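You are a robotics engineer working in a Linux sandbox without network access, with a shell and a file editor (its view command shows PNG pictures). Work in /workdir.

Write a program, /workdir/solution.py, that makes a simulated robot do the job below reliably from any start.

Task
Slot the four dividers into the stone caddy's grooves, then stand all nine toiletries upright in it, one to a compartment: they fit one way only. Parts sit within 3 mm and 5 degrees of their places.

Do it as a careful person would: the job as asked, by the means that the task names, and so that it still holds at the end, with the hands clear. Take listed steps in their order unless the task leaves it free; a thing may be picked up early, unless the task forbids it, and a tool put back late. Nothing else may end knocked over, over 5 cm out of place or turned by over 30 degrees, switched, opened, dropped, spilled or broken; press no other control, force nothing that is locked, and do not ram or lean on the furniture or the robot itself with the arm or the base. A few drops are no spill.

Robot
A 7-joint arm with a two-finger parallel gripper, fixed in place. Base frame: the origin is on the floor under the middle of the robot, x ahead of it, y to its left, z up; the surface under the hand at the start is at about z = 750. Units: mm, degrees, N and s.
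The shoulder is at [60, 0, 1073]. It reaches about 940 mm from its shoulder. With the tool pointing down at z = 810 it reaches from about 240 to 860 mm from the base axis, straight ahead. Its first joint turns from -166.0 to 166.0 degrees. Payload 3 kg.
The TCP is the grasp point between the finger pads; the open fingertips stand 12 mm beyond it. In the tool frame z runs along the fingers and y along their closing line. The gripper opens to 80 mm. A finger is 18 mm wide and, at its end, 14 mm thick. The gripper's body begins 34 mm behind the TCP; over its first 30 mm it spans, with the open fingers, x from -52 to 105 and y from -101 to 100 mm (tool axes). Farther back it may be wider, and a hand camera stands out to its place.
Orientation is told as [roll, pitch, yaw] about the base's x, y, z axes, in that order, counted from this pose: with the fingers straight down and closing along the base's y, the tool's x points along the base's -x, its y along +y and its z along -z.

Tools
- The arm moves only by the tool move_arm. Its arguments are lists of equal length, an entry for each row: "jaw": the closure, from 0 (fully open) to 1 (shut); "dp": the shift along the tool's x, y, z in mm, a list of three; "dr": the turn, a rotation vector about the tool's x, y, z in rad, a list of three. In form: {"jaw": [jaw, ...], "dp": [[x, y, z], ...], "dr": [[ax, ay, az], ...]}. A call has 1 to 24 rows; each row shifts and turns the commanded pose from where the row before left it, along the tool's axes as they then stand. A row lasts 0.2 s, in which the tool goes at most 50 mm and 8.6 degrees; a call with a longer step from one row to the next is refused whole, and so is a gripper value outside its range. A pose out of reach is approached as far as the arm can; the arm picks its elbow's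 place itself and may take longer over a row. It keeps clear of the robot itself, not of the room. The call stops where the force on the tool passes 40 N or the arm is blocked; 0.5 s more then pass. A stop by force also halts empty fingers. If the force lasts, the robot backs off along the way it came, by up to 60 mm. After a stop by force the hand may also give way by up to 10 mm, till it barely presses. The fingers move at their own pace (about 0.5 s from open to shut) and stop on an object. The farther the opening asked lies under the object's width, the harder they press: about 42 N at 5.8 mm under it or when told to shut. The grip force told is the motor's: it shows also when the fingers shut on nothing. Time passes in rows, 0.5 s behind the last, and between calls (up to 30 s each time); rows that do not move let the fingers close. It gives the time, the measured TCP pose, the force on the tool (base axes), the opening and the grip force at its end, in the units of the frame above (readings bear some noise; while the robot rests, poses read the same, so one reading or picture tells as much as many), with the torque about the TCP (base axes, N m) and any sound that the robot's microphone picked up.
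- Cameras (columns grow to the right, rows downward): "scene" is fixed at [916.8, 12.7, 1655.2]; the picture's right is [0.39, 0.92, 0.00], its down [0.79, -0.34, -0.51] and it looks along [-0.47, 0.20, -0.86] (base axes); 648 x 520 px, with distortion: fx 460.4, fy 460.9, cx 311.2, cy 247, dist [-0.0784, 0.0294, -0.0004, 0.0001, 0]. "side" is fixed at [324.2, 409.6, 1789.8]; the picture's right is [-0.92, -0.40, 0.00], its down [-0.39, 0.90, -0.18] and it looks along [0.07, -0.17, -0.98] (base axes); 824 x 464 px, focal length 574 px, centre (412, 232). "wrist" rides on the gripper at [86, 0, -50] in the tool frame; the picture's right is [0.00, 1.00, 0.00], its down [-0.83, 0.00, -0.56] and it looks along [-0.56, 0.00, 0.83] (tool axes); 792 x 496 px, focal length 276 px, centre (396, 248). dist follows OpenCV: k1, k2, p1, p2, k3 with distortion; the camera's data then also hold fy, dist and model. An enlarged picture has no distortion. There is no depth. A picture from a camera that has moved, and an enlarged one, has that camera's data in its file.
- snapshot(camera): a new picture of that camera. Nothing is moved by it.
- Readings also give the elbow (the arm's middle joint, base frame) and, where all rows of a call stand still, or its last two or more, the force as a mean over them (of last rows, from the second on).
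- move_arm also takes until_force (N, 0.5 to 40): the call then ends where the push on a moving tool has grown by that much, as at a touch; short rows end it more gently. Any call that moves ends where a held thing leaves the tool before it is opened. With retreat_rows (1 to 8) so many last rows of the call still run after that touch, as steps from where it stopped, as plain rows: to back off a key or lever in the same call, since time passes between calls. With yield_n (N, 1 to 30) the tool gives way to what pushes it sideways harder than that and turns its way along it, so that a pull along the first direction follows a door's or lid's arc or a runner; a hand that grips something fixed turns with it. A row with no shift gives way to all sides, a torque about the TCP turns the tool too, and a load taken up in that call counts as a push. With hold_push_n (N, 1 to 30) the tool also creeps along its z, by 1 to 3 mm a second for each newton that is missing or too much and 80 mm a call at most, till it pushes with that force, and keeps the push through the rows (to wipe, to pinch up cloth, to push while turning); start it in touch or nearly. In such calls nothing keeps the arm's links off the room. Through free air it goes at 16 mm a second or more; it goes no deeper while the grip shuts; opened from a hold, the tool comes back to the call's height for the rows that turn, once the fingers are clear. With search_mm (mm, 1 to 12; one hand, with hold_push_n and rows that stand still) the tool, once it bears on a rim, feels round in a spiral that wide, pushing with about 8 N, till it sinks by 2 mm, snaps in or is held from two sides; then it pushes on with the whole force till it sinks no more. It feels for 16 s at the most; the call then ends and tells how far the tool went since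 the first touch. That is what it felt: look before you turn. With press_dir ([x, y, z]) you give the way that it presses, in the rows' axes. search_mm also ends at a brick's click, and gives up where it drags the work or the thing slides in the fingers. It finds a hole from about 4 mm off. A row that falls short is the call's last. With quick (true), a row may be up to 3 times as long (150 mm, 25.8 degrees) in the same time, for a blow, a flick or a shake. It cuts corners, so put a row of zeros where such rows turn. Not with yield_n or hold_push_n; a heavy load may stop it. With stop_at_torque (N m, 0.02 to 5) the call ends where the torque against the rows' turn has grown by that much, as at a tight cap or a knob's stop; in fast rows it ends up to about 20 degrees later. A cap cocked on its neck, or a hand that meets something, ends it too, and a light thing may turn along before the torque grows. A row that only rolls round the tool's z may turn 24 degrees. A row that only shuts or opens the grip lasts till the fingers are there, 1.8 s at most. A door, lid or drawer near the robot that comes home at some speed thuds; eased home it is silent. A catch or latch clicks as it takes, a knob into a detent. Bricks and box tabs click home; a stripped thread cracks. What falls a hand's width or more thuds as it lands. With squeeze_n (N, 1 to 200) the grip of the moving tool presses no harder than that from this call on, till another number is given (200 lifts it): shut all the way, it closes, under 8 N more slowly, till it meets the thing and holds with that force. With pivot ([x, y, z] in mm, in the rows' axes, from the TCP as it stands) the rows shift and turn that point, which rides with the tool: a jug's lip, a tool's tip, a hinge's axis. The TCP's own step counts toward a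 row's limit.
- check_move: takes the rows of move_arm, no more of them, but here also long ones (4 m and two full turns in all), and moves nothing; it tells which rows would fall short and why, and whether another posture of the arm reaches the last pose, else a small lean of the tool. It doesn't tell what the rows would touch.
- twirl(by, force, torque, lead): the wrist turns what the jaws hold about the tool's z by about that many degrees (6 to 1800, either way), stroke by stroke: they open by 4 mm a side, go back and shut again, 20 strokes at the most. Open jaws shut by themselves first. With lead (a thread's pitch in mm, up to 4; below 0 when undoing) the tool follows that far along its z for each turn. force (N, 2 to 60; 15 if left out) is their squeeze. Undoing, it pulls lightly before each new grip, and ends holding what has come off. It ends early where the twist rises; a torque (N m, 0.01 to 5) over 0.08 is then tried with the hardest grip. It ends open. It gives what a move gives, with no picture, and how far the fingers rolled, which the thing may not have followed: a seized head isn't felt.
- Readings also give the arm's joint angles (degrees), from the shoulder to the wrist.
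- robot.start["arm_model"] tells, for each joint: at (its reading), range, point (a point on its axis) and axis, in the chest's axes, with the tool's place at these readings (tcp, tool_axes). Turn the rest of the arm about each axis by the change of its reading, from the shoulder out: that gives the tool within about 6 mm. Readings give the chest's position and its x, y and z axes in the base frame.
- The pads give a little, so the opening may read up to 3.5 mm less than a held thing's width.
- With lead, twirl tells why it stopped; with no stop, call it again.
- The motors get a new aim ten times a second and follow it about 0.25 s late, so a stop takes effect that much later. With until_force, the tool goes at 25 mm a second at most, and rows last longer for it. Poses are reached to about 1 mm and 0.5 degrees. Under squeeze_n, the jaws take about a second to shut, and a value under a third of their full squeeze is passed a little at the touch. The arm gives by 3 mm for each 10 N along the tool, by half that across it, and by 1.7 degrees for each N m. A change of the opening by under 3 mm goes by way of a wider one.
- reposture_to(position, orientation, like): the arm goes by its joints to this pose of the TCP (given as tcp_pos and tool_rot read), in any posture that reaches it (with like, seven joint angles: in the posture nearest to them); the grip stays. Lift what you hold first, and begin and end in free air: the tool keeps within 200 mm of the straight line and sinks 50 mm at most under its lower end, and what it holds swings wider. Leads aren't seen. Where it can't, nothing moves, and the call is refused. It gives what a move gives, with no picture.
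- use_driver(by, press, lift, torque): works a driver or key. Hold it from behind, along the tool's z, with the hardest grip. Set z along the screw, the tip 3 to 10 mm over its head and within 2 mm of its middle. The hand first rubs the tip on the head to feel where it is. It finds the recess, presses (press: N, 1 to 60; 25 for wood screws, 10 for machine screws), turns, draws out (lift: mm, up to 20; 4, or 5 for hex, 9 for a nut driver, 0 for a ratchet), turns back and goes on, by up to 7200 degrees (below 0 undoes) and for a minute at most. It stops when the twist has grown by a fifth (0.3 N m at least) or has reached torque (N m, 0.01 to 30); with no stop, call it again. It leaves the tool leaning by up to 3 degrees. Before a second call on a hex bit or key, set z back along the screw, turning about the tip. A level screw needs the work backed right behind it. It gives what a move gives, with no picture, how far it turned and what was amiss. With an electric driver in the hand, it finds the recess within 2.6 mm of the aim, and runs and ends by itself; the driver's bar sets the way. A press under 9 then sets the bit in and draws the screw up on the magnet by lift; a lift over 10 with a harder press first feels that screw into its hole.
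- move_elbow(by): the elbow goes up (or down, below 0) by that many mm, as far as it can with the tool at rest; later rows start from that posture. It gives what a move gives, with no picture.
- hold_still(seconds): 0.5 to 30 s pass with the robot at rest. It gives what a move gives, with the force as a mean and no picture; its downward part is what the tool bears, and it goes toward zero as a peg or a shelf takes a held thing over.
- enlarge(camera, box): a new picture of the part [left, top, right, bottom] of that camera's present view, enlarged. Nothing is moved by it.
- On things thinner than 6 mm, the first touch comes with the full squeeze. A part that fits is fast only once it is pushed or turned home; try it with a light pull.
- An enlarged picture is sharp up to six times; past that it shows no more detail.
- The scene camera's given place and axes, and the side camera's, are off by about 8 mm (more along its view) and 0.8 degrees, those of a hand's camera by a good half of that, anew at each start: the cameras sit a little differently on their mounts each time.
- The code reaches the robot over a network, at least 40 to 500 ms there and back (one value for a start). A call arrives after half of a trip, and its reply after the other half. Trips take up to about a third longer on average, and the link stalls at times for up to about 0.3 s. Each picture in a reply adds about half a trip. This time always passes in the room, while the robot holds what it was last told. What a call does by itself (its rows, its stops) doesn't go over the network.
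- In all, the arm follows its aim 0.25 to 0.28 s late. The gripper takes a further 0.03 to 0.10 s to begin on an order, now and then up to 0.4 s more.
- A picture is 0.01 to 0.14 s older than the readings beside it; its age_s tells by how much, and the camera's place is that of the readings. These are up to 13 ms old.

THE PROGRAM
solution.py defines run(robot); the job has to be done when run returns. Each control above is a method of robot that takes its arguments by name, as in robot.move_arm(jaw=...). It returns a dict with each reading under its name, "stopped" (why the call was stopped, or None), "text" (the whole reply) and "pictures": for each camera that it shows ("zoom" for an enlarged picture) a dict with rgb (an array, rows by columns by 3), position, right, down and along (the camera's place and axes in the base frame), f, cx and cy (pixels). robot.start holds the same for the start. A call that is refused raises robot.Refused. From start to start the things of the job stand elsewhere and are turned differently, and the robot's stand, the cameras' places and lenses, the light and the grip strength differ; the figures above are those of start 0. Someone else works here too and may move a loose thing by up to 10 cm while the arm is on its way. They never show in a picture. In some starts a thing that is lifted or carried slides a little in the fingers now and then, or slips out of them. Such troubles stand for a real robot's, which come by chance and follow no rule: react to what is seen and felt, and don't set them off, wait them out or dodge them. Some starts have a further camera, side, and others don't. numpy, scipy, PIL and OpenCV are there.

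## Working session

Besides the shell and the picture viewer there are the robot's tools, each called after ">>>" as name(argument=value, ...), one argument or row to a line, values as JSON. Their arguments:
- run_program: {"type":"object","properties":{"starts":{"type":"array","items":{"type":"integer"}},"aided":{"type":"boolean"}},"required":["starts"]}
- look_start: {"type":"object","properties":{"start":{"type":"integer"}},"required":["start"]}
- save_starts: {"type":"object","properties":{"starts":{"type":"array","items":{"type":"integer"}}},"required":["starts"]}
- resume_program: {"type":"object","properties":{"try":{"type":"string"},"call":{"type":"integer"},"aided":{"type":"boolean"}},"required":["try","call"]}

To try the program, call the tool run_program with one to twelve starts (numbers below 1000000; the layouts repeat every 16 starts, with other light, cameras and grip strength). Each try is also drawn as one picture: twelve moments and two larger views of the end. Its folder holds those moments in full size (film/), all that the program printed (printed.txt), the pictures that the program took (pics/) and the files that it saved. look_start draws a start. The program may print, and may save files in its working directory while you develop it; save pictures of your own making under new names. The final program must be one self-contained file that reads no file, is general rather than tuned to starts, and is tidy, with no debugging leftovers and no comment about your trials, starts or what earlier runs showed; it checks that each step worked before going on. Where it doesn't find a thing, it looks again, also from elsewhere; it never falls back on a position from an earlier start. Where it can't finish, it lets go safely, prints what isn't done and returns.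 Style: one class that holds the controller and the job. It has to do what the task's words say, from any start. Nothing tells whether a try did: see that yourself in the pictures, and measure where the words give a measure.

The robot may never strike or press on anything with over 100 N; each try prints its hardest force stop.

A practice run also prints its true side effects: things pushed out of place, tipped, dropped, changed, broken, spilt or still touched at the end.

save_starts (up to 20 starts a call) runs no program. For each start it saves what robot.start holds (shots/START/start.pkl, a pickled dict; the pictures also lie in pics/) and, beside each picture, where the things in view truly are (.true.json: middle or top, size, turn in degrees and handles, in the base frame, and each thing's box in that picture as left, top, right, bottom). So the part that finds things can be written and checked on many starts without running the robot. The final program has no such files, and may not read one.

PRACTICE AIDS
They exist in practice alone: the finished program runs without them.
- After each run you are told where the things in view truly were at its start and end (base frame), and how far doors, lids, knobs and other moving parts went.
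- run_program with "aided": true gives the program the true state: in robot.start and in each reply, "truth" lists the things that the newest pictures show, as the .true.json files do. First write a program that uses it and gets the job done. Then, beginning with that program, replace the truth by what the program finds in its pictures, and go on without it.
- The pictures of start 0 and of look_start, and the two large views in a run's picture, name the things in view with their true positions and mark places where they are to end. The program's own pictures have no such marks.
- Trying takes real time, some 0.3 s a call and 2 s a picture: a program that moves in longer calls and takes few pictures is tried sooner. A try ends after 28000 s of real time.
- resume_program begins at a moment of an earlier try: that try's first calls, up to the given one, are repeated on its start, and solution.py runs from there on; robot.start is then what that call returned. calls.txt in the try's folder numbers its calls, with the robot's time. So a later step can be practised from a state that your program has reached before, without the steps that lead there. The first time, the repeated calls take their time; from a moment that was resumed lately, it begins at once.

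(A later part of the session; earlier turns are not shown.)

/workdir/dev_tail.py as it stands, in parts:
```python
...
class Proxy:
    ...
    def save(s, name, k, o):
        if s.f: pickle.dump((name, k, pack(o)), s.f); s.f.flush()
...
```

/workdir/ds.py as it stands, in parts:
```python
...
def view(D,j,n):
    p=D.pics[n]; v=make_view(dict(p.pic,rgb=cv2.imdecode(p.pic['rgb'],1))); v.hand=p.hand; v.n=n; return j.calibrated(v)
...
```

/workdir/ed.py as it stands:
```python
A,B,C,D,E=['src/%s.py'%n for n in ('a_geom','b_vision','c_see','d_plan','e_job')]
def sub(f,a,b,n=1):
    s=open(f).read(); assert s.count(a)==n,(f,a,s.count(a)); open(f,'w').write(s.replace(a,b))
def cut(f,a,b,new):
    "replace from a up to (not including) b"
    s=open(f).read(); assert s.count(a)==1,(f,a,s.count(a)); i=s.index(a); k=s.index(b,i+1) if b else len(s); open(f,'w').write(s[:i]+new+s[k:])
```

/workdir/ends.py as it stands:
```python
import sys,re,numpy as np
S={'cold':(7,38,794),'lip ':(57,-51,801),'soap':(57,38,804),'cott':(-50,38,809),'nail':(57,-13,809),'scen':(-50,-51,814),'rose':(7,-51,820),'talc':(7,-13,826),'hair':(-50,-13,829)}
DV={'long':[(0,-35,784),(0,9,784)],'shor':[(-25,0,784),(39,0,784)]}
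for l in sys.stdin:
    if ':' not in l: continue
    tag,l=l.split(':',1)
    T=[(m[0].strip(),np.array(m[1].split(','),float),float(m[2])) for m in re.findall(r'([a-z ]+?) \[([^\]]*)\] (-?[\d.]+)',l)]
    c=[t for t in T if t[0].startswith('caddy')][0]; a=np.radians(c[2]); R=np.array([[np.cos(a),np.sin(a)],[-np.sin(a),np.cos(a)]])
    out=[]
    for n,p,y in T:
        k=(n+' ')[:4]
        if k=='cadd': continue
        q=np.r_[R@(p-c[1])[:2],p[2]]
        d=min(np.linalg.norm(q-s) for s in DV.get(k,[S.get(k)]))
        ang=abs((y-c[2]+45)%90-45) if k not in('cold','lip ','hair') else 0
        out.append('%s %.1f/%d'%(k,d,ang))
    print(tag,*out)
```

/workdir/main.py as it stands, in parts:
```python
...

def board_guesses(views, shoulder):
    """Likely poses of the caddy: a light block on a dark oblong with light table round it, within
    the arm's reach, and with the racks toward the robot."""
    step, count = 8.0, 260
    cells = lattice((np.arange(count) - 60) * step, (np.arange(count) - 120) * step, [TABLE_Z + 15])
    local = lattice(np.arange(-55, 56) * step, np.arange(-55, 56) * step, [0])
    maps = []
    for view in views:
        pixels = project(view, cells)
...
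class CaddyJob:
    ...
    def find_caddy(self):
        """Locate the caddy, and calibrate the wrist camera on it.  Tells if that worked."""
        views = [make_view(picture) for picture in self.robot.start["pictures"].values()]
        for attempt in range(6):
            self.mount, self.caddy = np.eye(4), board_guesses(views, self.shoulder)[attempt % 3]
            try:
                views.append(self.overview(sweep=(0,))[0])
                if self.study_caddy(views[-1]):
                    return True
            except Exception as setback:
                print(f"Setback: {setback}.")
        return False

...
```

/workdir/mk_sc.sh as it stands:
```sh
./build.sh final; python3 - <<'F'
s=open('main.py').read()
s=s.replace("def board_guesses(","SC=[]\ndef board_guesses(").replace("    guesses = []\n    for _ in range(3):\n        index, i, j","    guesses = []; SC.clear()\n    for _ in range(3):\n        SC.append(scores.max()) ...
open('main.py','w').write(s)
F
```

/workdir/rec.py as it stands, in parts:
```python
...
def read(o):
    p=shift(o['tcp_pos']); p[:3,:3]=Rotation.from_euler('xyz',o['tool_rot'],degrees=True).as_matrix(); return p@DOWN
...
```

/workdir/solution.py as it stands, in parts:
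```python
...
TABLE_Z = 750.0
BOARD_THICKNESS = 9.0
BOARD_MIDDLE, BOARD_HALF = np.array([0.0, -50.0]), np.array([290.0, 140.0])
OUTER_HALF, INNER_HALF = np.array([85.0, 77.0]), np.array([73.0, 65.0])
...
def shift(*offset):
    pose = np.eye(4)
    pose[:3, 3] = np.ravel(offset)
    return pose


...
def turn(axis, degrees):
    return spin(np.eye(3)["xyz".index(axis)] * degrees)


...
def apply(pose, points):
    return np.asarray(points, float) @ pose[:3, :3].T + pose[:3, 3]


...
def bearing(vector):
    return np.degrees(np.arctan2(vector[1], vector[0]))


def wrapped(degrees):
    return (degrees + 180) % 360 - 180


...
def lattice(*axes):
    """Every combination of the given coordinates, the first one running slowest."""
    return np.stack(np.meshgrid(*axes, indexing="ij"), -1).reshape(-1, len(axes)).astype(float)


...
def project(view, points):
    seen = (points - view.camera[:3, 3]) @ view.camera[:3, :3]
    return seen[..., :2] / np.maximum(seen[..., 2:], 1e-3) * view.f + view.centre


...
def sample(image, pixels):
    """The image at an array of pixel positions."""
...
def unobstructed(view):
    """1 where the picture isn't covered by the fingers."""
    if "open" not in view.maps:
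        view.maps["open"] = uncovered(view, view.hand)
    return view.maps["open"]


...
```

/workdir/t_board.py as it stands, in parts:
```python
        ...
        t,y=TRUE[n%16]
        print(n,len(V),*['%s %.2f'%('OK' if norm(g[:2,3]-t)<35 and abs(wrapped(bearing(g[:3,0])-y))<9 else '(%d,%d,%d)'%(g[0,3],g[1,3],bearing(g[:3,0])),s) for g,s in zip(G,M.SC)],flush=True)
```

```bash
cd /workdir; export OMP_NUM_THREADS=1; python3 - <<'E'
from ed import *
s=open(B).read()
a=s.index("def board_guesses(views, shoulder):")
s=s[:a]+'''def local_contrast(view, cells):
    """Over a square grid of cells: which are seen, and how much lighter than their surroundings."""
    pixels = project(view, cells)
    seen = sample(unobstructed(view), pixels).astype(np.float32)
    light = sample(np.log(view.rgb.mean(2) + 5), pixels).astype(np.float32)
    total, weight = (cv2.GaussianBlur(layer, (0, 0), 10) for layer in (light * seen, seen))
    return seen, np.clip(light - total / np.maximum(weight, 0.01), -0.3, 0.3) * seen


def board_guesses(views, shoulder):
    """Likely poses of the caddy: a light block on a dark oblong with light table round it, within
    the arm's reach, and with the racks toward the robot."""
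    step, count, span = 10.0, 200, 91
    cells = lattice((np.arange(count) - 50) * step, (np.arange(count) - 90) * step, [TABLE_Z + 15])
    cells, offsets = cells.reshape(count, count, 3), (np.arange(span) - span // 2) * step
    maps = [local_contrast(view, cells) for view in views]

    def mean_over(region, seen, contrast):
        kernel = (region / region.sum()).reshape(span, span).astype(np.float32)
        share, total = (cv2.filter2D(layer, -1, kernel, borderType=cv2.BORDER_CONSTANT)
                        for layer in (seen, contrast))
        return np.where(share > 0.6, total / np.maximum(share, 0.01), np.nan)

    yaws = np.arange(-180, 180, 5)
    scores = np.zeros((len(yaws), count, count), np.float32)
    for index, yaw in enumerate(yaws):
        aside, ahead, _ = np.moveaxis(apply(turn("z", -yaw), cells - shoulder), -1, 0)
        served = (np.abs(aside) < 0.9 * ahead) & (np.abs(np.hypot(aside, ahead) - 675) < 225)
        spots = apply(turn("z", -yaw), lattice(offsets, offsets, [0]))[:, :2]
        off_board = (np.abs(spots - BOARD_MIDDLE) - BOARD_HALF).max(1)
        off_caddy = (np.abs(spots) - OUTER_HALF).max(1)
        table = (off_board > 5) & (off_board < 60) & (spots[:, 1] > BOARD_MIDDLE[1] - BOARD_HALF[1])
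        board = (off_board < -5) & (off_caddy > 5)
        ring = board & (off_caddy > 10) & (off_caddy < 45)
        for layers in maps:
            light = np.minimum(mean_over(off_caddy < 0, *layers), mean_over(table, *layers))
            dark = np.maximum(mean_over(board, *layers), mean_over(ring, *layers))
            scores[index] += np.nan_to_num(light - dark) * served
    guesses = []
    for _ in range(3):
        index, i, j = np.unravel_index(scores.argmax(), scores.shape)
        x, y, _ = cells[i, j]
        guesses.append(shift(x, y, TABLE_Z + BOARD_THICKNESS) @ turn("z", yaws[index]))
        scores[:, max(i - 8, 0):i + 9, max(j - 8, 0):j + 9] = -9
    return guesses

'''
open(B,'w').write(s)
sub(C,"            self.mount, self.caddy = np.eye(4), board_guesses(views, self.shoulder)[attempt % 3]\n","            self.mount, self.caddy = np.eye(4), board_guesses(views, self.shoulder)[attempt % 3]\n")
s=open('t_board.py').read()
s=s.replace("print(n,len(V),","print(n,'%.0f/%.0f'%(norm(G[0][:2,3]-t),wrapped(bearing(G[0][:3,0])-y)),")
open('t_board.py','w').write(s)
E
bash mk_sc.sh; awk 'length>100' solution.py; (nohup python3 t_board.py 0 > b0.txt 2>&1 &) ; (nohup python3 t_board.py 1 > b1.txt 2>&1 &); sleep 60; sort -n b0.txt b1.txt
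```

```text
0 11/0 OK 0.98 (230,440,0) 0.56 (550,590,-80) 0.41
1 8/5 OK 0.99 (350,470,-20) 0.52 (790,-40,-80) 0.49
2 15/0 OK 0.89 (90,890,-35) 0.43 (-50,590,40) 0.42
3 19/5 OK 0.88 (770,-10,-90) 0.48 (320,540,-29) 0.40
4 14/5 OK 0.86 (670,540,-90) 0.43 (360,420,-5) 0.37
5 6/0 OK 0.93 (380,450,-20) 0.59 (840,-70,-85) 0.42
6 9/0 OK 0.98 (550,510,-85) 0.49 (780,-100,-80) 0.37
7 3/0 OK 0.90 (360,580,-35) 0.56 (630,670,-80) 0.41
8 21/-5 OK 0.79 (590,560,-29) 0.34 (190,650,0) 0.27
9 5/0 OK 0.97 (740,-30,-100) 0.38 (690,330,-70) 0.28
10 6/0 OK 0.94 (900,70,-85) 0.35 (460,620,-35) 0.35
11 13/0 OK 0.98 (320,450,-14) 0.50 (370,540,-45) 0.50
12 6/0 OK 0.91 (380,470,-29) 0.54 (800,-70,-119) 0.39
13 12/5 OK 1.02 (340,560,-10) 0.48 (860,100,-65) 0.37
14 11/0 OK 0.70 (370,460,-10) 0.42 (840,-70,-95) 0.37
15 7/5 OK 0.88 (830,50,-115) 0.42 (670,650,-85) 0.40
19 13/5 OK 1.00 (770,-10,-85) 0.43 (650,230,-50) 0.35
20 15/0 OK 0.92 (790,-120,-95) 0.39 (750,280,-59) 0.24
24 5/0 OK 1.04 (30,850,-35) 0.39 (-70,570,29) 0.33
34 21/0 OK 0.61 (60,900,-35) 0.31 (-60,670,10) 0.29
42 21/5 OK 0.70 (910,90,-85) 0.40 (390,540,-5) 0.34
47 7/0 OK 0.95 (390,490,-5) 0.48 (440,600,-40) 0.44
54 6/0 OK 0.61 (750,-110,-100) 0.49 (270,400,-5) 0.46
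56 5/0 OK 0.78 (-70,520,50) 0.43 (600,490,-55) 0.42
58 12/5 OK 0.91 (420,530,-5) 0.49 (480,620,-35) 0.37
216 5/0 OK 0.73 (-90,550,35) 0.58 (-110,640,10) 0.43
```

```bash
cd /workdir; cat src/[a-z]_*.py | cmp - solution.py && python3 -c "import solution; print('imports')"; grep -c "SC" solution.py; cp solution.py solution_final_033.py
```

```text
imports
0
```

>>> run_program(
  starts=[400,401,402,403,404,405,406,407,408,409,410,411],
  aided=false,
)

```text
start 400: the program ran to its end; ended at 1079 s after 686 calls; force stops 0; side effects: none; picture: runs/033_start400/film.png
truly, at the start (base frame, mm): long divider middle [383.0, 227.0, 774.0], turned -45.0 degrees; short divider middle [524.0, 86.0, 774.0], turned 135.0 degrees; long divider middle [554.0, 115.0, 774.0], turned 135.0 degrees; short divider middle [412.0, 257.0, 774.0], turned -45.0 degrees; cold cream jar middle [797.0, 97.0, 784.0], turned -45.0 degrees; lip balm middle [268.0, 333.0, 791.0], turned -24.0 degrees; soap carton middle [337.0, 346.0, 794.0], turned 79.0 degrees; cotton bud box middle [661.0, 132.0, 799.0], turned 130.0 degrees; nail polish middle [722.0, 40.0, 799.0], turned 134.0 degrees; scent bottle middle [382.0, 438.0, 804.0], turned 110.0 degrees; rose water bottle middle [772.0, 173.0, 810.0], turned -22.0 degrees; talc tin middle [495.0, 410.0, 816.0], turned -40.0 degrees; hair oil bottle middle [297.0, 516.0, 810.0], turned 166.0 degrees; black work board middle [534.0, 237.0, 760.0], turned -45.0 degrees; stone caddy middle [569.0, 272.0, 779.0], turned -45.0 degrees
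truly, at the end (base frame, mm): long divider middle [545.0, 248.0, 784.0], turned -45.0 degrees; short divider middle [597.0, 245.0, 784.0], turned 45.0 degrees; long divider middle [576.0, 279.0, 784.0], turned -45.0 degrees; short divider middle [551.0, 290.0, 784.0], turned 45.0 degrees; cold cream jar middle [601.0, 294.0, 794.0], turned -45.0 degrees; lip balm middle [573.0, 196.0, 801.0], turned -53.0 degrees; soap carton middle [636.0, 259.0, 804.0], turned 135.0 degrees; cotton bud box middle [562.0, 335.0, 809.0], turned 135.0 degrees; nail polish middle [600.0, 223.0, 809.0], turned 135.0 degrees; scent bottle middle [499.0, 272.0, 814.0], turned 136.0 degrees; rose water bottle middle [538.0, 231.0, 820.0], turned -45.0 degrees; talc tin middle [565.0, 258.0, 826.0], turned -45.0 degrees; hair oil bottle middle [525.0, 299.0, 829.0], turned 134.0 degrees; stone caddy middle [569.0, 272.0, 779.0], turned -45.0 degrees; black work board middle [534.0, 237.0, 760.0], turned -45.0 degrees; kettle lid middle [773.0, 558.0, 925.0], turned 32.0 degrees
truly, parts that move: cutlery drawer slides from 0 (shut) to 310 (open) mm: 0 at the start, 0 to 0 on the way, 0 at the end
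Setback: the soap carton slipped out of the fingers.
Done: four dividers and nine toiletries are in the caddy.

start 401: the program ran to its end; ended at 1150 s after 703 calls; force stops 0; side effects: none; picture: runs/033_start401/film.png
truly, at the start (base frame, mm): long divider middle [453.0, 227.0, 774.0], turned -45.0 degrees; short divider middle [595.0, 86.0, 774.0], turned 135.0 degrees; long divider middle [624.0, 115.0, 774.0], turned 135.0 degrees; short divider middle [483.0, 257.0, 774.0], turned -45.0 degrees; cold cream jar middle [807.0, -83.0, 775.0], turned -14.0 degrees; lip balm middle [332.0, 350.0, 791.0], turned 133.0 degrees; soap carton middle [403.0, 535.0, 785.0], turned 116.0 degrees; cotton bud box middle [768.0, 96.0, 799.0], turned 168.0 degrees; nail polish middle [673.0, 124.0, 799.0], turned -3.0 degrees; scent bottle middle [511.0, 363.0, 804.0], turned -14.0 degrees; rose water bottle middle [818.0, 324.0, 762.0], turned -26.0 degrees; talc tin middle [725.0, 175.0, 816.0], turned -39.0 degrees; hair oil bottle middle [447.0, 393.0, 819.0], turned 164.0 degrees; right wardrobe door middle [179.0, 802.0, 1231.0], turned to 0.0 degrees (shut 0.0, open 86.0)
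truly, at the end (base frame, mm): long divider middle [615.0, 247.0, 784.0], turned -45.0 degrees; short divider middle [622.0, 290.0, 784.0], turned 45.0 degrees; long divider middle [646.0, 279.0, 784.0], turned -45.0 degrees; short divider middle [667.0, 245.0, 784.0], turned 45.0 degrees; cold cream jar middle [673.0, 295.0, 794.0], turned 12.0 degrees; lip balm middle [644.0, 196.0, 801.0], turned 113.0 degrees; soap carton middle [707.0, 259.0, 804.0], turned -45.0 degrees; cotton bud box middle [631.0, 335.0, 809.0], turned 135.0 degrees; nail polish middle [672.0, 223.0, 809.0], turned -46.0 degrees; scent bottle middle [569.0, 272.0, 814.0], turned -45.0 degrees; rose water bottle middle [609.0, 231.0, 820.0], turned -45.0 degrees; talc tin middle [637.0, 258.0, 826.0], turned -44.0 degrees; hair oil bottle middle [595.0, 298.0, 829.0], turned 152.0 degrees; stone caddy middle [640.0, 272.0, 779.0], turned -45.0 degrees; black work board middle [605.0, 237.0, 760.0], turned -45.0 degrees; kettle lid middle [844.0, 558.0, 925.0], turned 32.0 degrees
truly, parts that move: right wardrobe door turns from 0 (shut) to 86 (open) degrees: 0 at the start, 0 to 0 on the way, 0 at the end; cutlery drawer slides from 0 (shut) to 310 (open) mm: 0 at the start, 0 to 0 on the way, 0 at the end; sundries drawer slides from 0 (shut) to 310 (open) mm: 0 at the start, 0 to 0 on the way, 0 at the end
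Done: four dividers and nine toiletries are in the caddy.

start 402: the program ran to its end; ended at 1165 s after 672 calls; force stops 0; side effects: none; picture: runs/033_start402/film.png
truly, at the start (base frame, mm): long divider middle [210.0, 531.0, 774.0], turned 0.0 degrees; short divider middle [410.0, 531.0, 774.0], turned 180.0 degrees; long divider middle [410.0, 573.0, 774.0], turned -180.0 degrees; short divider middle [210.0, 573.0, 774.0], turned 0.0 degrees; cold cream jar middle [563.0, 528.0, 784.0], turned 64.0 degrees; lip balm middle [101.0, 582.0, 791.0], turned -79.0 degrees; soap carton middle [444.0, 650.0, 794.0], turned -148.0 degrees; cotton bud box middle [552.0, 715.0, 799.0], turned -158.0 degrees; nail polish middle [532.0, 612.0, 799.0], turned -126.0 degrees; scent bottle middle [75.0, 680.0, 804.0], turned 131.0 degrees; rose water bottle middle [202.0, 823.0, 801.0], turned -16.0 degrees; talc tin middle [151.0, 700.0, 816.0], turned 132.0 degrees; hair oil bottle middle [86.0, 509.0, 819.0], turned -153.0 degrees
truly, at the end (base frame, mm): long divider middle [310.0, 704.0, 784.0], turned 0.0 degrees; short divider middle [349.0, 695.0, 784.0], turned 90.0 degrees; long divider middle [310.0, 660.0, 784.0], turned 0.0 degrees; short divider middle [285.0, 695.0, 784.0], turned 90.0 degrees; cold cream jar middle [317.0, 733.0, 794.0], turned 81.0 degrees; lip balm middle [367.0, 645.0, 801.0], turned -102.0 degrees; soap carton middle [368.0, 733.0, 804.0], turned 180.0 degrees; cotton bud box middle [259.0, 733.0, 809.0], turned 180.0 degrees; nail polish middle [367.0, 682.0, 809.0], turned -180.0 degrees; scent bottle middle [260.0, 644.0, 814.0], turned -180.0 degrees; rose water bottle middle [317.0,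 644.0, 820.0], turned 0.0 degrees; talc tin middle [318.0, 682.0, 826.0], turned -1.0 degrees; hair oil bottle middle [260.0, 682.0, 829.0], turned -170.0 degrees; stone caddy middle [310.0, 695.0, 779.0], turned 0.0 degrees; black work board middle [310.0, 645.0, 760.0], turned 0.0 degrees; kettle lid middle [253.0, 1041.0, 925.0], turned 77.0 degrees
truly, parts that move: cutlery drawer slides from 0 (shut) to 310 (open) mm: 0 at the start, 0 to 0 on the way, 0 at the end; sundries drawer slides from 0 (shut) to 310 (open) mm: 0 at the start, 0 to 0 on the way, 0 at the end
Done: four dividers and nine toiletries are in the caddy.

start 403: the program ran to its end; ended at 1296 s after 824 calls; force stops 0; side effects: none; picture: runs/033_start403/film.png
truly, at the start (base frame, mm): long divider middle [418.0, 262.0, 774.0], turned -45.0 degrees; short divider middle [559.0, 121.0, 774.0], turned 135.0 degrees; long divider middle [589.0, 151.0, 774.0], turned 135.0 degrees; short divider middle [448.0, 292.0, 774.0], turned -45.0 degrees; cold cream jar middle [704.0, 194.0, 784.0], turned 179.0 degrees; lip balm middle [456.0, 408.0, 791.0], turned 3.0 degrees; soap carton middle [445.0, 490.0, 794.0], turned -107.0 degrees; cotton bud box middle [823.0, 50.0, 790.0], turned 93.0 degrees; nail polish middle [786.0, 153.0, 799.0], turned 166.0 degrees; scent bottle middle [286.0, 453.0, 795.0], turned -130.0 degrees; rose water bottle middle [777.0, 255.0, 810.0], turned 28.0 degrees; talc tin middle [321.0, 545.0, 807.0], turned -15.0 degrees; hair oil bottle middle [386.0, 578.0, 810.0], turned -43.0 degrees; black work board middle [569.0, 272.0, 760.0], turned -45.0 degrees; stone caddy middle [605.0, 308.0, 779.0], turned -45.0 degrees
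truly, at the end (base frame, mm): long divider middle [580.0, 283.0, 784.0], turned -45.0 degrees; short divider middle [632.0, 281.0, 784.0], turned 45.0 degrees; long divider middle [611.0, 314.0, 784.0], turned -45.0 degrees; short divider middle [587.0, 325.0, 784.0], turned 45.0 degrees; cold cream jar middle [636.0, 331.0, 794.0], turned -167.0 degrees; lip balm middle [608.0, 233.0, 801.0], turned -19.0 degrees; soap carton middle [672.0, 295.0, 804.0], turned -45.0 degrees; cotton bud box middle [596.0, 370.0, 809.0], turned 135.0 degrees; nail polish middle [635.0, 258.0, 809.0], turned 135.0 degrees; scent bottle middle [533.0, 307.0, 814.0], turned 135.0 degrees; rose water bottle middle [573.0, 267.0, 820.0], turned -45.0 degrees; talc tin middle [600.0, 294.0, 826.0], turned -44.0 degrees; hair oil bottle middle [559.0, 335.0, 829.0], turned -75.0 degrees; stone caddy middle [605.0, 308.0, 779.0], turned -45.0 degrees; black work board middle [569.0, 272.0, 760.0], turned -45.0 degrees; kettle lid middle [809.0, 593.0, 925.0], turned 32.0 degrees
truly, parts that move: right wardrobe door turns from 0 (shut) to 86 (open) degrees: 0 at the start, 0 to 0 on the way, 0 at the end
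Setback: the soap carton slipped out of the fingers.
Setback: the cotton bud box slipped out of the fingers.
Setback: the cotton bud box slipped out of the fingers.
Setback: the cotton bud box slipped out of the fingers.
Setback: the nail polish slipped out of the fingers.
Done: four dividers and nine toiletries are in the caddy.

start 404: the program ran to its end; ended at 961 s after 640 calls; force stops 0; side effects: none; picture: runs/033_start404/film.png
truly, at the start (base frame, mm): long divider middle [489.0, 192.0, 774.0], turned -45.0 degrees; short divider middle [630.0, 50.0, 774.0], turned 135.0 degrees; long divider middle [660.0, 80.0, 774.0], turned 135.0 degrees; short divider middle [518.0, 222.0, 774.0], turned -45.0 degrees; cold cream jar middle [753.0, 103.0, 784.0], turned -45.0 degrees; lip balm middle [579.0, 390.0, 791.0], turned 116.0 degrees; soap carton middle [379.0, 289.0, 794.0], turned 133.0 degrees; cotton bud box middle [817.0, 156.0, 799.0], turned 56.0 degrees; nail polish middle [858.0, -60.0, 790.0], turned -23.0 degrees; scent bottle middle [458.0, 515.0, 795.0], turned 145.0 degrees; rose water bottle middle [764.0, 381.0, 801.0], turned 137.0 degrees; talc tin middle [432.0, 403.0, 816.0], turned -110.0 degrees; hair oil bottle middle [508.0, 434.0, 819.0], turned -4.0 degrees; black work board middle [640.0, 202.0, 760.0], turned -45.0 degrees; stone caddy middle [675.0, 237.0, 779.0], turned -45.0 degrees
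truly, at the end (base frame, mm): long divider middle [651.0, 213.0, 784.0], turned -45.0 degrees; short divider middle [657.0, 255.0, 784.0], turned 45.0 degrees; long divider middle [681.0, 244.0, 784.0], turned -45.0 degrees; short divider middle [703.0, 210.0, 784.0], turned 45.0 degrees; cold cream jar middle [707.0, 259.0, 794.0], turned -46.0 degrees; lip balm middle [680.0, 160.0, 801.0], turned 88.0 degrees; soap carton middle [741.0, 223.0, 804.0], turned 135.0 degrees; cotton bud box middle [666.0, 299.0, 809.0], turned 135.0 degrees; nail polish middle [705.0, 188.0, 809.0], turned -45.0 degrees; scent bottle middle [604.0, 237.0, 814.0], turned 134.0 degrees; rose water bottle middle [644.0, 196.0, 820.0], turned 136.0 degrees; talc tin middle [671.0, 223.0, 826.0], turned 135.0 degrees; hair oil bottle middle [630.0, 264.0, 829.0], turned -20.0 degrees; stone caddy middle [675.0, 237.0, 779.0], turned -45.0 degrees; black work board middle [640.0, 202.0, 760.0], turned -45.0 degrees; kettle lid middle [879.0, 523.0, 925.0], turned 32.0 degrees
truly, parts that move: cutlery drawer slides from 0 (shut) to 310 (open) mm: 0 at the start, 0 to 0 on the way, 0 at the end
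Done: four dividers and nine toiletries are in the caddy.

start 405: the program ran to its end; ended at 1183 s after 664 calls; force stops 0; side effects: none; picture: runs/033_start405/film.png
truly, at the start (base frame, mm): long divider middle [489.0, 192.0, 774.0], turned -45.0 degrees; short divider middle [630.0, 50.0, 774.0], turned 135.0 degrees; long divider middle [660.0, 80.0, 774.0], turned 135.0 degrees; short divider middle [518.0, 221.0, 774.0], turned -45.0 degrees; cold cream jar middle [916.0, -62.0, 775.0], turned 4.0 degrees; lip balm middle [319.0, 351.0, 762.0], turned 43.0 degrees; soap carton middle [537.0, 311.0, 794.0], turned 35.0 degrees; cotton bud box middle [812.0, 69.0, 799.0], turned -23.0 degrees; nail polish middle [872.0, 105.0, 799.0], turned 10.0 degrees; scent bottle middle [429.0, 468.0, 795.0], turned -51.0 degrees; rose water bottle middle [892.0, 209.0, 801.0], turned 68.0 degrees; talc tin middle [614.0, 363.0, 816.0], turned -61.0 degrees; hair oil bottle middle [504.0, 449.0, 819.0], turned -31.0 degrees
truly, at the end (base frame, mm): long divider middle [682.0, 243.0, 784.0], turned -45.0 degrees; short divider middle [703.0, 209.0, 784.0], turned 45.0 degrees; long divider middle [651.0, 212.0, 784.0], turned -45.0 degrees; short divider middle [658.0, 254.0, 784.0], turned 45.0 degrees; cold cream jar middle [707.0, 259.0, 794.0], turned -101.0 degrees; lip balm middle [680.0, 160.0, 801.0], turned 5.0 degrees; soap carton middle [743.0, 223.0, 804.0], turned -45.0 degrees; cotton bud box middle [668.0, 298.0, 809.0], turned -45.0 degrees; nail polish middle [706.0, 188.0, 809.0], turned -45.0 degrees; scent bottle middle [604.0, 236.0, 814.0], turned -43.0 degrees; rose water bottle middle [644.0, 195.0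, 820.0], turned 135.0 degrees; talc tin middle [671.0, 222.0, 826.0], turned -45.0 degrees; hair oil bottle middle [631.0, 264.0, 829.0], turned -44.0 degrees; stone caddy middle [675.0, 237.0, 779.0], turned -45.0 degrees; black work board middle [640.0, 201.0, 760.0], turned -45.0 degrees; cutlery drawer middle [610.0, 306.0, 638.0], slid to 0.0 (shut 0.0, open 310.0)
truly, parts that move: cutlery drawer slides from 0 (shut) to 310 (open) mm: 0 at the start, 0 to 0 on the way, 0 at the end; sundries drawer slides from 0 (shut) to 310 (open) mm: 0 at the start, 0 to 0 on the way, 0 at the end
Done: four dividers and nine toiletries are in the caddy.

start 406: the program ran to its end; ended at 1054 s after 644 calls; force stops 0; side effects: none; picture: runs/033_start406/film.png
truly, at the start (base frame, mm): long divider middle [418.0, 192.0, 774.0], turned -45.0 degrees; short divider middle [559.0, 50.0, 774.0], turned 135.0 degrees; long divider middle [589.0, 80.0, 774.0], turned 135.0 degrees; short divider middle [448.0, 222.0, 774.0], turned -45.0 degrees; cold cream jar middle [791.0, 104.0, 784.0], turned -69.0 degrees; lip balm middle [332.0, 289.0, 791.0], turned 151.0 degrees; soap carton middle [477.0, 363.0, 794.0], turned -30.0 degrees; cotton bud box middle [794.0, -73.0, 790.0], turned -13.0 degrees; nail polish middle [678.0, -78.0, 799.0], turned 104.0 degrees; scent bottle middle [254.0, 376.0, 771.0], turned 146.0 degrees; rose water bottle middle [771.0, 283.0, 801.0], turned -174.0 degrees; talc tin middle [382.0, 364.0, 816.0], turned -151.0 degrees; hair oil bottle middle [380.0, 521.0, 810.0], turned 81.0 degrees; right wardrobe door middle [144.0, 767.0, 1231.0], turned to 0.0 degrees (shut 0.0, open 86.0)
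truly, at the end (base frame, mm): long divider middle [580.0, 212.0, 784.0], turned -45.0 degrees; short divider middle [632.0, 209.0, 784.0], turned 45.0 degrees; long divider middle [611.0, 243.0, 784.0], turned -45.0 degrees; short divider middle [586.0, 255.0, 784.0], turned 45.0 degrees; cold cream jar middle [636.0, 258.0, 794.0], turned -53.0 degrees; lip balm middle [607.0, 160.0, 801.0], turned 150.0 degrees; soap carton middle [672.0, 223.0, 804.0], turned 135.0 degrees; cotton bud box middle [596.0, 299.0, 809.0], turned -45.0 degrees; nail polish middle [636.0, 187.0, 809.0], turned 135.0 degrees; scent bottle middle [533.0, 237.0, 814.0], turned 135.0 degrees; rose water bottle middle [573.0, 196.0, 820.0], turned 135.0 degrees; talc tin middle [600.0, 223.0, 826.0], turned 136.0 degrees; hair oil bottle middle [560.0, 264.0, 829.0], turned 47.0 degrees; stone caddy middle [604.0, 237.0, 779.0], turned -45.0 degrees; black work board middle [569.0, 202.0, 760.0], turned -45.0 degrees; cutlery drawer middle [539.0, 306.0, 638.0], slid to 0.0 (shut 0.0, open 310.0)
truly, parts that move: right wardrobe door turns from 0 (shut) to 86 (open) degrees: 0 at the start, 0 to 0 on the way, 0 at the end; cutlery drawer slides from 0 (shut) to 310 (open) mm: 0 at the start, 0 to 0 on the way, 0 at the end; sundries drawer slides from 0 (shut) to 310 (open) mm: 0 at the start, 0 to 0 on the way, 0 at the end
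Setback: the arm didn't get there (None).
Setback: the arm didn't get there (None).
Done: four dividers and nine toiletries are in the caddy.

start 407: the program ran to its end; ended at 1418 s after 826 calls; force stops 1, the hardest at 40 N; side effects: none; picture: runs/033_start407/film.png
truly, at the start (base frame, mm): long divider middle [453.0, 298.0, 774.0], turned -45.0 degrees; short divider middle [595.0, 157.0, 774.0], turned 135.0 degrees; long divider middle [624.0, 186.0, 774.0], turned 135.0 degrees; short divider middle [483.0, 328.0, 774.0], turned -45.0 degrees; cold cream jar middle [880.0, 127.0, 775.0], turned -15.0 degrees; lip balm middle [392.0, 564.0, 782.0], turned -10.0 degrees; soap carton middle [510.0, 523.0, 794.0], turned 47.0 degrees; cotton bud box middle [868.0, 60.0, 771.0], turned 158.0 degrees; nail polish middle [698.0, 26.0, 799.0], turned 41.0 degrees; scent bottle middle [467.0, 421.0, 804.0], turned 4.0 degrees; rose water bottle middle [742.0, 418.0, 801.0], turned 126.0 degrees; talc tin middle [425.0, 625.0, 807.0], turned 50.0 degrees; hair oil bottle middle [358.0, 385.0, 819.0], turned -118.0 degrees; black work board middle [604.0, 308.0, 760.0], turned -45.0 degrees; stone caddy middle [640.0, 343.0, 779.0], turned -45.0 degrees
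truly, at the end (base frame, mm): long divider middle [646.0, 349.0, 784.0], turned -45.0 degrees; short divider middle [667.0, 316.0, 784.0], turned 45.0 degrees; long divider middle [615.0, 318.0, 784.0], turned -45.0 degrees; short divider middle [622.0, 361.0, 784.0], turned 45.0 degrees; cold cream jar middle [671.0, 365.0, 794.0], turned -118.0 degrees; lip balm middle [643.0, 267.0, 801.0], turned -46.0 degrees; soap carton middle [706.0, 330.0, 804.0], turned -45.0 degrees; cotton bud box middle [631.0, 405.0, 809.0], turned -45.0 degrees; nail polish middle [671.0, 294.0, 809.0], turned 134.0 degrees; scent bottle middle [568.0, 342.0, 814.0], turned -45.0 degrees; rose water bottle middle [609.0, 302.0, 820.0], turned 136.0 degrees; talc tin middle [635.0, 329.0, 826.0], turned -45.0 degrees; hair oil bottle middle [595.0, 368.0, 829.0], turned -137.0 degrees; stone caddy middle [640.0, 343.0, 779.0], turned -45.0 degrees; black work board middle [604.0, 308.0, 760.0], turned -45.0 degrees; kettle lid middle [844.0, 629.0, 925.0], turned 32.0 degrees
Setback: the cold cream jar slipped out of the fingers.
Setback: the cotton bud box slipped out of the fingers.
Setback: the rose water bottle slipped out of the fingers.
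Done: four dividers and nine toiletries are in the caddy.

start 408: the program ran to its end; ended at 1565 s after 805 calls; force stops 0; side effects: none; picture: runs/033_start408/film.png
truly, at the start (base frame, mm): long divider middle [160.0, 481.0, 774.0], turned 0.0 degrees; short divider middle [360.0, 481.0, 774.0], turned 180.0 degrees; long divider middle [360.0, 523.0, 774.0], turned 180.0 degrees; short divider middle [160.0, 523.0, 774.0], turned 0.0 degrees; cold cream jar middle [425.0, 572.0, 784.0], turned -155.0 degrees; lip balm middle [-86.0, 478.0, 782.0], turned 77.0 degrees; soap carton middle [19.0, 608.0, 794.0], turned -99.0 degrees; cotton bud box middle [527.0, 649.0, 799.0], turned -164.0 degrees; nail polish middle [430.0, 645.0, 799.0], turned -85.0 degrees; scent bottle middle [2.0, 532.0, 804.0], turned -56.0 degrees; rose water bottle middle [412.0, 802.0, 762.0], turned 160.0 degrees; talc tin middle [90.0, 662.0, 816.0], turned -177.0 degrees; hair oil bottle middle [32.0, 459.0, 819.0], turned 81.0 degrees
truly, at the end (base frame, mm): long divider middle [260.0, 610.0, 784.0], turned 0.0 degrees; short divider middle [235.0, 645.0, 784.0], turned 90.0 degrees; long divider middle [260.0, 654.0, 784.0], turned 0.0 degrees; short divider middle [299.0, 645.0, 784.0], turned 90.0 degrees; cold cream jar middle [267.0, 684.0, 794.0], turned -138.0 degrees; lip balm middle [317.0, 594.0, 801.0], turned 38.0 degrees; soap carton middle [317.0, 682.0, 804.0], turned 180.0 degrees; cotton bud box middle [210.0, 683.0, 809.0], turned 180.0 degrees; nail polish middle [318.0, 632.0, 809.0], turned 0.0 degrees; scent bottle middle [210.0, 593.0, 814.0], turned 0.0 degrees; rose water bottle middle [267.0, 594.0, 820.0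], turned -1.0 degrees; talc tin middle [267.0, 632.0, 826.0], turned 179.0 degrees; hair oil bottle middle [209.0, 633.0, 829.0], turned 69.0 degrees; stone caddy middle [260.0, 645.0, 779.0], turned 0.0 degrees; black work board middle [260.0, 595.0, 760.0], turned 0.0 degrees; kettle lid middle [203.0, 991.0, 925.0], turned 77.0 degrees
truly, parts that move: right wardrobe door turns from 0 (shut) to 86 (open) degrees: 0 at the start, 0 to 0 on the way, 0 at the end
Setback: the nail polish slipped out of the fingers.
Setback: the rose water bottle isn't clear to take where it was seen.
Setback: the rose water bottle slipped out of the fingers.
Done: four dividers and nine toiletries are in the caddy.

start 409: the program ran to its end; ended at 1309 s after 695 calls; force stops 0; side effects: none; picture: runs/033_start409/film.png
truly, at the start (base frame, mm): long divider middle [418.0, 263.0, 774.0], turned -45.0 degrees; short divider middle [559.0, 121.0, 774.0], turned 135.0 degrees; long divider middle [589.0, 151.0, 774.0], turned 135.0 degrees; short divider middle [447.0, 292.0, 774.0], turned -45.0 degrees; cold cream jar middle [696.0, 26.0, 784.0], turned -51.0 degrees; lip balm middle [349.0, 533.0, 763.0], turned 39.0 degrees; soap carton middle [438.0, 375.0, 794.0], turned 139.0 degrees; cotton bud box middle [760.0, 193.0, 799.0], turned -163.0 degrees; nail polish middle [820.0, 149.0, 799.0], turned 1.0 degrees; scent bottle middle [322.0, 379.0, 804.0], turned 104.0 degrees; rose water bottle middle [695.0, 433.0, 801.0], turned -28.0 degrees; talc tin middle [553.0, 423.0, 816.0], turned -134.0 degrees; hair oil bottle middle [419.0, 439.0, 819.0], turned 73.0 degrees; black work board middle [569.0, 272.0, 760.0], turned -45.0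 degrees
truly, at the end (base frame, mm): long divider middle [580.0, 283.0, 784.0], turned -45.0 degrees; short divider middle [632.0, 281.0, 784.0], turned 45.0 degrees; long divider middle [611.0, 314.0, 784.0], turned -45.0 degrees; short divider middle [587.0, 326.0, 784.0], turned 45.0 degrees; cold cream jar middle [636.0, 330.0, 794.0], turned -19.0 degrees; lip balm middle [609.0, 231.0, 801.0], turned 37.0 degrees; soap carton middle [671.0, 296.0, 804.0], turned 135.0 degrees; cotton bud box middle [596.0, 370.0, 809.0], turned 135.0 degrees; nail polish middle [636.0, 258.0, 809.0], turned -43.0 degrees; scent bottle middle [532.0, 307.0, 814.0], turned 136.0 degrees; rose water bottle middle [573.0, 267.0, 820.0], turned -48.0 degrees; talc tin middle [600.0, 294.0, 826.0], turned -45.0 degrees; hair oil bottle middle [559.0, 334.0, 829.0], turned 57.0 degrees; stone caddy middle [604.0, 308.0, 779.0], turned -45.0 degrees; black work board middle [569.0, 272.0, 760.0], turned -45.0 degrees; kettle lid middle [809.0, 593.0, 925.0], turned 32.0 degrees
truly, parts that move: cutlery drawer slides from 0 (shut) to 310 (open) mm: 0 at the start, 0 to 0 on the way, 0 at the end
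Done: four dividers and nine toiletries are in the caddy.

start 410: the program ran to its end; ended at 1078 s after 669 calls; force stops 0; side effects: none; picture: runs/033_start410/film.png
truly, at the start (base frame, mm): long divider middle [559.0, 333.0, 774.0], turned -45.0 degrees; short divider middle [701.0, 192.0, 774.0], turned 135.0 degrees; long divider middle [730.0, 221.0, 774.0], turned 135.0 degrees; short divider middle [589.0, 363.0, 774.0], turned -45.0 degrees; cold cream jar middle [826.0, 134.0, 784.0], turned 70.0 degrees; lip balm middle [501.0, 434.0, 791.0], turned -17.0 degrees; soap carton middle [612.0, 563.0, 794.0], turned 17.0 degrees; cotton bud box middle [924.0, 59.0, 790.0], turned 58.0 degrees; nail polish middle [932.0, 256.0, 799.0], turned -153.0 degrees; scent bottle middle [517.0, 523.0, 804.0], turned 71.0 degrees; rose water bottle middle [787.0, 529.0, 801.0], turned 118.0 degrees; talc tin middle [591.0, 468.0, 816.0], turned 99.0 degrees; hair oil bottle middle [408.0, 540.0, 810.0], turned -169.0 degrees; black work board middle [711.0, 343.0, 760.0], turned -45.0 degrees; stone caddy middle [746.0, 378.0, 779.0], turned -45.0 degrees
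truly, at the end (base frame, mm): long divider middle [752.0, 385.0, 784.0], turned -45.0 degrees; short divider middle [773.0, 351.0, 784.0], turned 45.0 degrees; long divider middle [721.0, 354.0, 784.0], turned -45.0 degrees; short divider middle [729.0, 396.0, 784.0], turned 45.0 degrees; cold cream jar middle [778.0, 400.0, 794.0], turned 84.0 degrees; lip balm middle [750.0, 302.0, 801.0], turned -41.0 degrees; soap carton middle [813.0, 364.0, 804.0], turned -45.0 degrees; cotton bud box middle [737.0, 441.0, 809.0], turned 135.0 degrees; nail polish middle [777.0, 327.0, 809.0], turned -45.0 degrees; scent bottle middle [674.0, 378.0, 814.0], turned 136.0 degrees; rose water bottle middle [715.0, 338.0, 820.0], turned 135.0 degrees; talc tin middle [743.0, 364.0, 826.0], turned 136.0 degrees; hair oil bottle middle [701.0, 405.0, 829.0], turned 169.0 degrees; stone caddy middle [746.0, 378.0, 779.0], turned -45.0 degrees; black work board middle [711.0, 343.0, 760.0], turned -45.0 degrees; cutlery drawer middle [680.0, 447.0, 638.0], slid to 0.0 (shut 0.0, open 310.0)
truly, parts that move: cutlery drawer slides from 0 (shut) to 310 (open) mm: 0 at the start, 0 to 0 on the way, 0 at the end
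Done: four dividers and nine toiletries are in the caddy.

start 411: the program ran to its end; ended at 1071 s after 696 calls; force stops 0; side effects: none; picture: runs/033_start411/film.png
truly, at the start (base frame, mm): long divider middle [453.0, 227.0, 774.0], turned -45.0 degrees; short divider middle [595.0, 86.0, 774.0], turned 135.0 degrees; long divider middle [624.0, 115.0, 774.0], turned 135.0 degrees; short divider middle [483.0, 257.0, 774.0], turned -45.0 degrees; cold cream jar middle [720.0, 160.0, 784.0], turned 102.0 degrees; lip balm middle [374.0, 309.0, 791.0], turned -152.0 degrees; soap carton middle [507.0, 316.0, 794.0], turned 108.0 degrees; cotton bud box middle [824.0, 116.0, 799.0], turned -173.0 degrees; nail polish middle [807.0, -36.0, 790.0], turned 69.0 degrees; scent bottle middle [515.0, 398.0, 804.0], turned -140.0 degrees; rose water bottle middle [688.0, 426.0, 801.0], turned 0.0 degrees; talc tin middle [307.0, 433.0, 807.0], turned 35.0 degrees; hair oil bottle middle [332.0, 510.0, 768.0], turned -134.0 degrees; black work board middle [605.0, 237.0, 760.0], turned -45.0 degrees; stone caddy middle [640.0, 272.0, 779.0], turned -45.0 degrees; cutlery drawer middle [574.0, 341.0, 638.0], slid to 0.0 (shut 0.0, open 310.0)
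truly, at the end (base frame, mm): long divider middle [615.0, 247.0, 784.0], turned -45.0 degrees; short divider middle [668.0, 245.0, 784.0], turned 45.0 degrees; long divider middle [646.0, 278.0, 784.0], turned -45.0 degrees; short divider middle [622.0, 290.0, 784.0], turned 45.0 degrees; cold cream jar middle [672.0, 294.0, 794.0], turned 118.0 degrees; lip balm middle [644.0, 196.0, 801.0], turned -172.0 degrees; soap carton middle [707.0, 259.0, 804.0], turned 135.0 degrees; cotton bud box middle [631.0, 334.0, 809.0], turned 135.0 degrees; nail polish middle [671.0, 222.0, 809.0], turned 136.0 degrees; scent bottle middle [569.0, 272.0, 814.0], turned 134.0 degrees; rose water bottle middle [609.0, 230.0, 820.0], turned -45.0 degrees; talc tin middle [636.0, 258.0, 826.0], turned -45.0 degrees; hair oil bottle middle [595.0, 298.0, 829.0], turned -77.0 degrees; stone caddy middle [640.0, 272.0, 779.0], turned -45.0 degrees; black work board middle [605.0, 237.0, 760.0], turned -45.0 degrees; kettle lid middle [844.0, 558.0, 925.0], turned 32.0 degrees
truly, parts that move: cutlery drawer slides from 0 (shut) to 310 (open) mm: 0 at the start, 0 to 0 on the way, 0 at the end; sundries drawer slides from 0 (shut) to 310 (open) mm: 0 at the start, 0 to 0 on the way, 0 at the end
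Done: four dividers and nine toiletries are in the caddy.
```

```bash
cd /workdir; cmp solution.py runs/033_start411/solution.py && echo "solution.py is the file that ran"; cat b0.txt b1.txt | awk '{n++; if ($3=="OK") k++} END {print k" of "n" first board guesses right"}'; python3 ends.py <<'E'
400: long [545,248,784] -45; short [597,245,784] 45; long [576,279,784] -45; short [551,290,784] 45; cold [601,294,794] 0; lip [573,196,801] 0; soap [636,259,804] 135; cott [562,335,809] 135; nail [600,223,809] 135; scen [499,272,814] 136; rose [538,231,820] -45; talc [565,258,826] -45; hair [525,299,829] 0; caddy [569,272,779] -45
401: long [615,247,784] -45; short [622,290,784] 45; long [646,279,784] -45; short [667,245,784] 45; cold [673,295,794] 0; lip [644,196,801] 0; soap [707,259,804] -45; cott [631,335,809] 135; nail [672,223,809] -46; scen [569,272,814] -45; rose [609,231,820] -45; talc [637,258,826] -44; hair [595,298,829] 0; caddy [640,272,779] -45
402: long [310,704,784] 0; short [349,695,784] 90; long [310,660,784] 0; short [285,695,784] 90; cold [317,733,794] 0; lip [367,645,801] 0; soap [368,733,804] 180; cott [259,733,809] 180; nail [367,682,809] -180; scen [260,644,814] -180; rose [317,644,820] 0; talc [318,682,826] -1; hair [260,682,829] 0; caddy [310,695,779] 0
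403: long [580,283,784] -45; short [632,281,784] 45; long [611,314,784] -45; short [587,325,784] 45; cold [636,331,794] 0; lip [608,233,801] 0; soap [672,295,804] -45; cott [596,370,809] 135; nail [635,258,809] 135; scen [533,307,814] 135; rose [573,267,820] -45; talc [600,294,826] -44; hair [559,335,829] 0; caddy [605,308,779] -45
404: long [651,213,784] -45; short [657,255,784] 45; long [681,244,784] -45; short [703,210,784] 45; cold [707,259,794] 0; lip [680,160,801] 0; soap [741,223,804] 135; cott [666,299,809] 135; nail [705,188,809] -45; scen [604,237,814] 134; rose [644,196,820] 136; talc [671,223,826] 135; hair [630,264,829] 0; caddy [675,237,779] -45
405: long [682,243,784] -45; short [703,209,784] 45; long [651,212,784] -45; short [658,254,784] 45; cold [707,259,794] 0; lip [680,160,801] 0; soap [743,223,804] -45; cott [668,298,809] -45; nail [706,188,809] -45; scen [604,236,814] -43; rose [644,195,820] 135; talc [671,222,826] -45; hair [631,264,829] 0; caddy [675,237,779] -45
406: long [580,212,784] -45; short [632,209,784] 45; long [611,243,784] -45; short [586,255,784] 45; cold [636,258,794] 0; lip [607,160,801] 0; soap [672,223,804] 135; cott [596,299,809] -45; nail [636,187,809] 135; scen [533,237,814] 135; rose [573,196,820] 135; talc [600,223,826] 136; hair [560,264,829] 0; caddy [604,237,779] -45
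407: long [646,349,784] -45; short [667,316,784] 45; long [615,318,784] -45; short [622,361,784] 45; cold [671,365,794] 0; lip [643,267,801] 0; soap [706,330,804] -45; cott [631,405,809] -45; nail [671,294,809] 134; scen [568,342,814] -45; rose [609,302,820] 136; talc [635,329,826] -45; hair [595,368,829] 0; caddy [640,343,779] -45
408: long [260,610,784] 0; short [235,645,784] 90; long [260,654,784] 0; short [299,645,784] 90; cold [267,684,794] 0; lip [317,594,801] 0; soap [317,682,804] 180; cott [210,683,809] 180; nail [318,632,809] 0; scen [210,593,814] 0; rose [267,594,820] -1; talc [267,632,826] 179; hair [209,633,829] 0; caddy [260,645,779] 0
409: long [580,283,784] -45; short [632,281,784] 45; long [611,314,784] -45; short [587,326,784] 45; cold [636,330,794] 0; lip [609,231,801] 0; soap [671,296,804] 135; cott [596,370,809] 135; nail [636,258,809] -43; scen [532,307,814] 136; rose [573,267,820] -48; talc [600,294,826] -45; hair [559,334,829] 0; caddy [604,308,779] -45
410: long [752,385,784] -45; short [773,351,784] 45; long [721,354,784] -45; short [729,396,784] 45; cold [778,400,794] 0; lip [750,302,801] 0; soap [813,364,804] -45; cott [737,441,809] 135; nail [777,327,809] -45; scen [674,378,814] 136; rose [715,338,820] 135; talc [743,364,826] 136; hair [701,405,829] 0; caddy [746,378,779] -45
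411: long [615,247,784] -45; short [668,245,784] 45; long [646,278,784] -45; short [622,290,784] 45; cold [672,294,794] 0; lip [644,196,801] 0; soap [707,259,804] 135; cott [631,334,809] 135; nail [671,222,809] 136; scen [569,272,814] 134; rose [609,230,820] -45; talc [636,258,826] -45; hair [595,298,829] 0; caddy [640,272,779] -45
E
python3 - <<'E'
import glob
from PIL import Image
ims=[]
for r in ('033_start400','033_start403','033_start407','033_start408'):
    F=sorted(glob.glob(f'runs/{r}/pics/*.png'),key=lambda s:int(s.split('/')[-1].split('_')[0]))[-4:]
    for f in (F[0],F[3]):
        im=Image.open(f).convert('RGB'); w,h=im.size
        ims.append(im.crop((w//2-160,h//2-200,w//2+160,h//2+120)).resize((480,480),Image.LANCZOS))
o=Image.new('RGB',(1920,960))
for i,im in enumerate(ims): o.paste(im,(i//2*480,i%2*480))
o.save('end_views2.png')
E
```

```text
solution.py is the file that ran
132 of 133 first board guesses right
400 long 1.1/0 shor 0.7/0 long 0.9/0 shor 0.5/0 cold 0.2/0 lip  0.4/0 soap 0.5/0 cott 1.7/0 nail 0.5/0 scen 1.6/1 rose 0.1/0 talc 0.3/0 hair 1.0/0
401 long 0.4/0 shor 0.5/0 long 0.7/0 shor 0.8/0 cold 1.6/0 lip  0.4/0 soap 0.5/0 cott 0.9/0 nail 1.0/1 scen 0.8/0 rose 0.1/0 talc 1.3/1 hair 0.5/0
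402 long 0.0/0 shor 0.0/0 long 0.0/0 shor 0.0/0 cold 0.0/0 lip  1.0/0 soap 1.0/0 cott 1.0/0 nail 0.0/0 scen 0.0/0 rose 0.0/0 talc 1.0/1 hair 0.0/0
403 long 0.4/0 shor 0.8/0 long 0.5/0 shor 0.8/0 cold 1.4/0 lip  1.8/0 soap 0.5/0 cott 0.6/0 nail 1.2/0 scen 0.7/0 rose 0.9/0 talc 0.8/1 hair 1.7/0
404 long 1.1/0 shor 0.5/0 long 0.7/0 shor 0.7/0 cold 0.2/0 lip  1.0/0 soap 1.3/0 cott 0.6/0 nail 1.2/0 scen 0.8/1 rose 0.1/1 talc 0.3/0 hair 1.0/0
405 long 0.7/0 shor 0.6/0 long 0.8/0 shor 1.0/0 cold 0.2/0 lip  1.0/0 soap 1.0/0 cott 1.9/0 nail 0.5/0 scen 0.5/2 rose 1.0/0 talc 0.9/0 hair 1.0/0
406 long 0.8/0 shor 0.6/0 long 0.7/0 shor 0.5/0 cold 0.9/0 lip  1.4/0 soap 1.0/0 cott 0.5/0 nail 1.0/0 scen 0.8/0 rose 0.1/0 talc 0.3/1 hair 1.0/0
407 long 0.5/0 shor 0.8/0 long 0.4/0 shor 0.5/0 cold 0.8/0 lip  1.3/0 soap 1.3/0 cott 0.6/0 nail 0.5/1 scen 0.7/0 rose 0.1/1 talc 0.8/0 hair 1.2/0
408 long 0.0/0 shor 0.0/0 long 0.0/0 shor 0.0/0 cold 1.0/0 lip  0.0/0 soap 1.0/0 cott 0.0/0 nail 1.0/0 scen 1.0/0 rose 0.0/1 talc 0.0/1 hair 1.4/0
409 long 0.8/0 shor 0.7/0 long 0.7/0 shor 0.8/0 cold 0.2/0 lip  1.0/0 soap 1.4/0 cott 0.5/0 nail 1.0/2 scen 0.7/1 rose 0.1/3 talc 0.3/0 hair 0.5/0
410 long 0.7/0 shor 0.8/0 long 0.8/0 shor 0.8/0 cold 0.2/0 lip  0.4/0 soap 0.6/0 cott 0.9/0 nail 1.5/0 scen 0.9/1 rose 1.0/0 talc 1.3/1 hair 1.0/0
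411 long 0.4/0 shor 0.7/0 long 0.5/0 shor 0.5/0 cold 0.2/0 lip  0.4/0 soap 0.5/0 cott 0.6/0 nail 0.5/1 scen 0.8/1 rose 1.0/0 talc 0.3/0 hair 0.5/0
```

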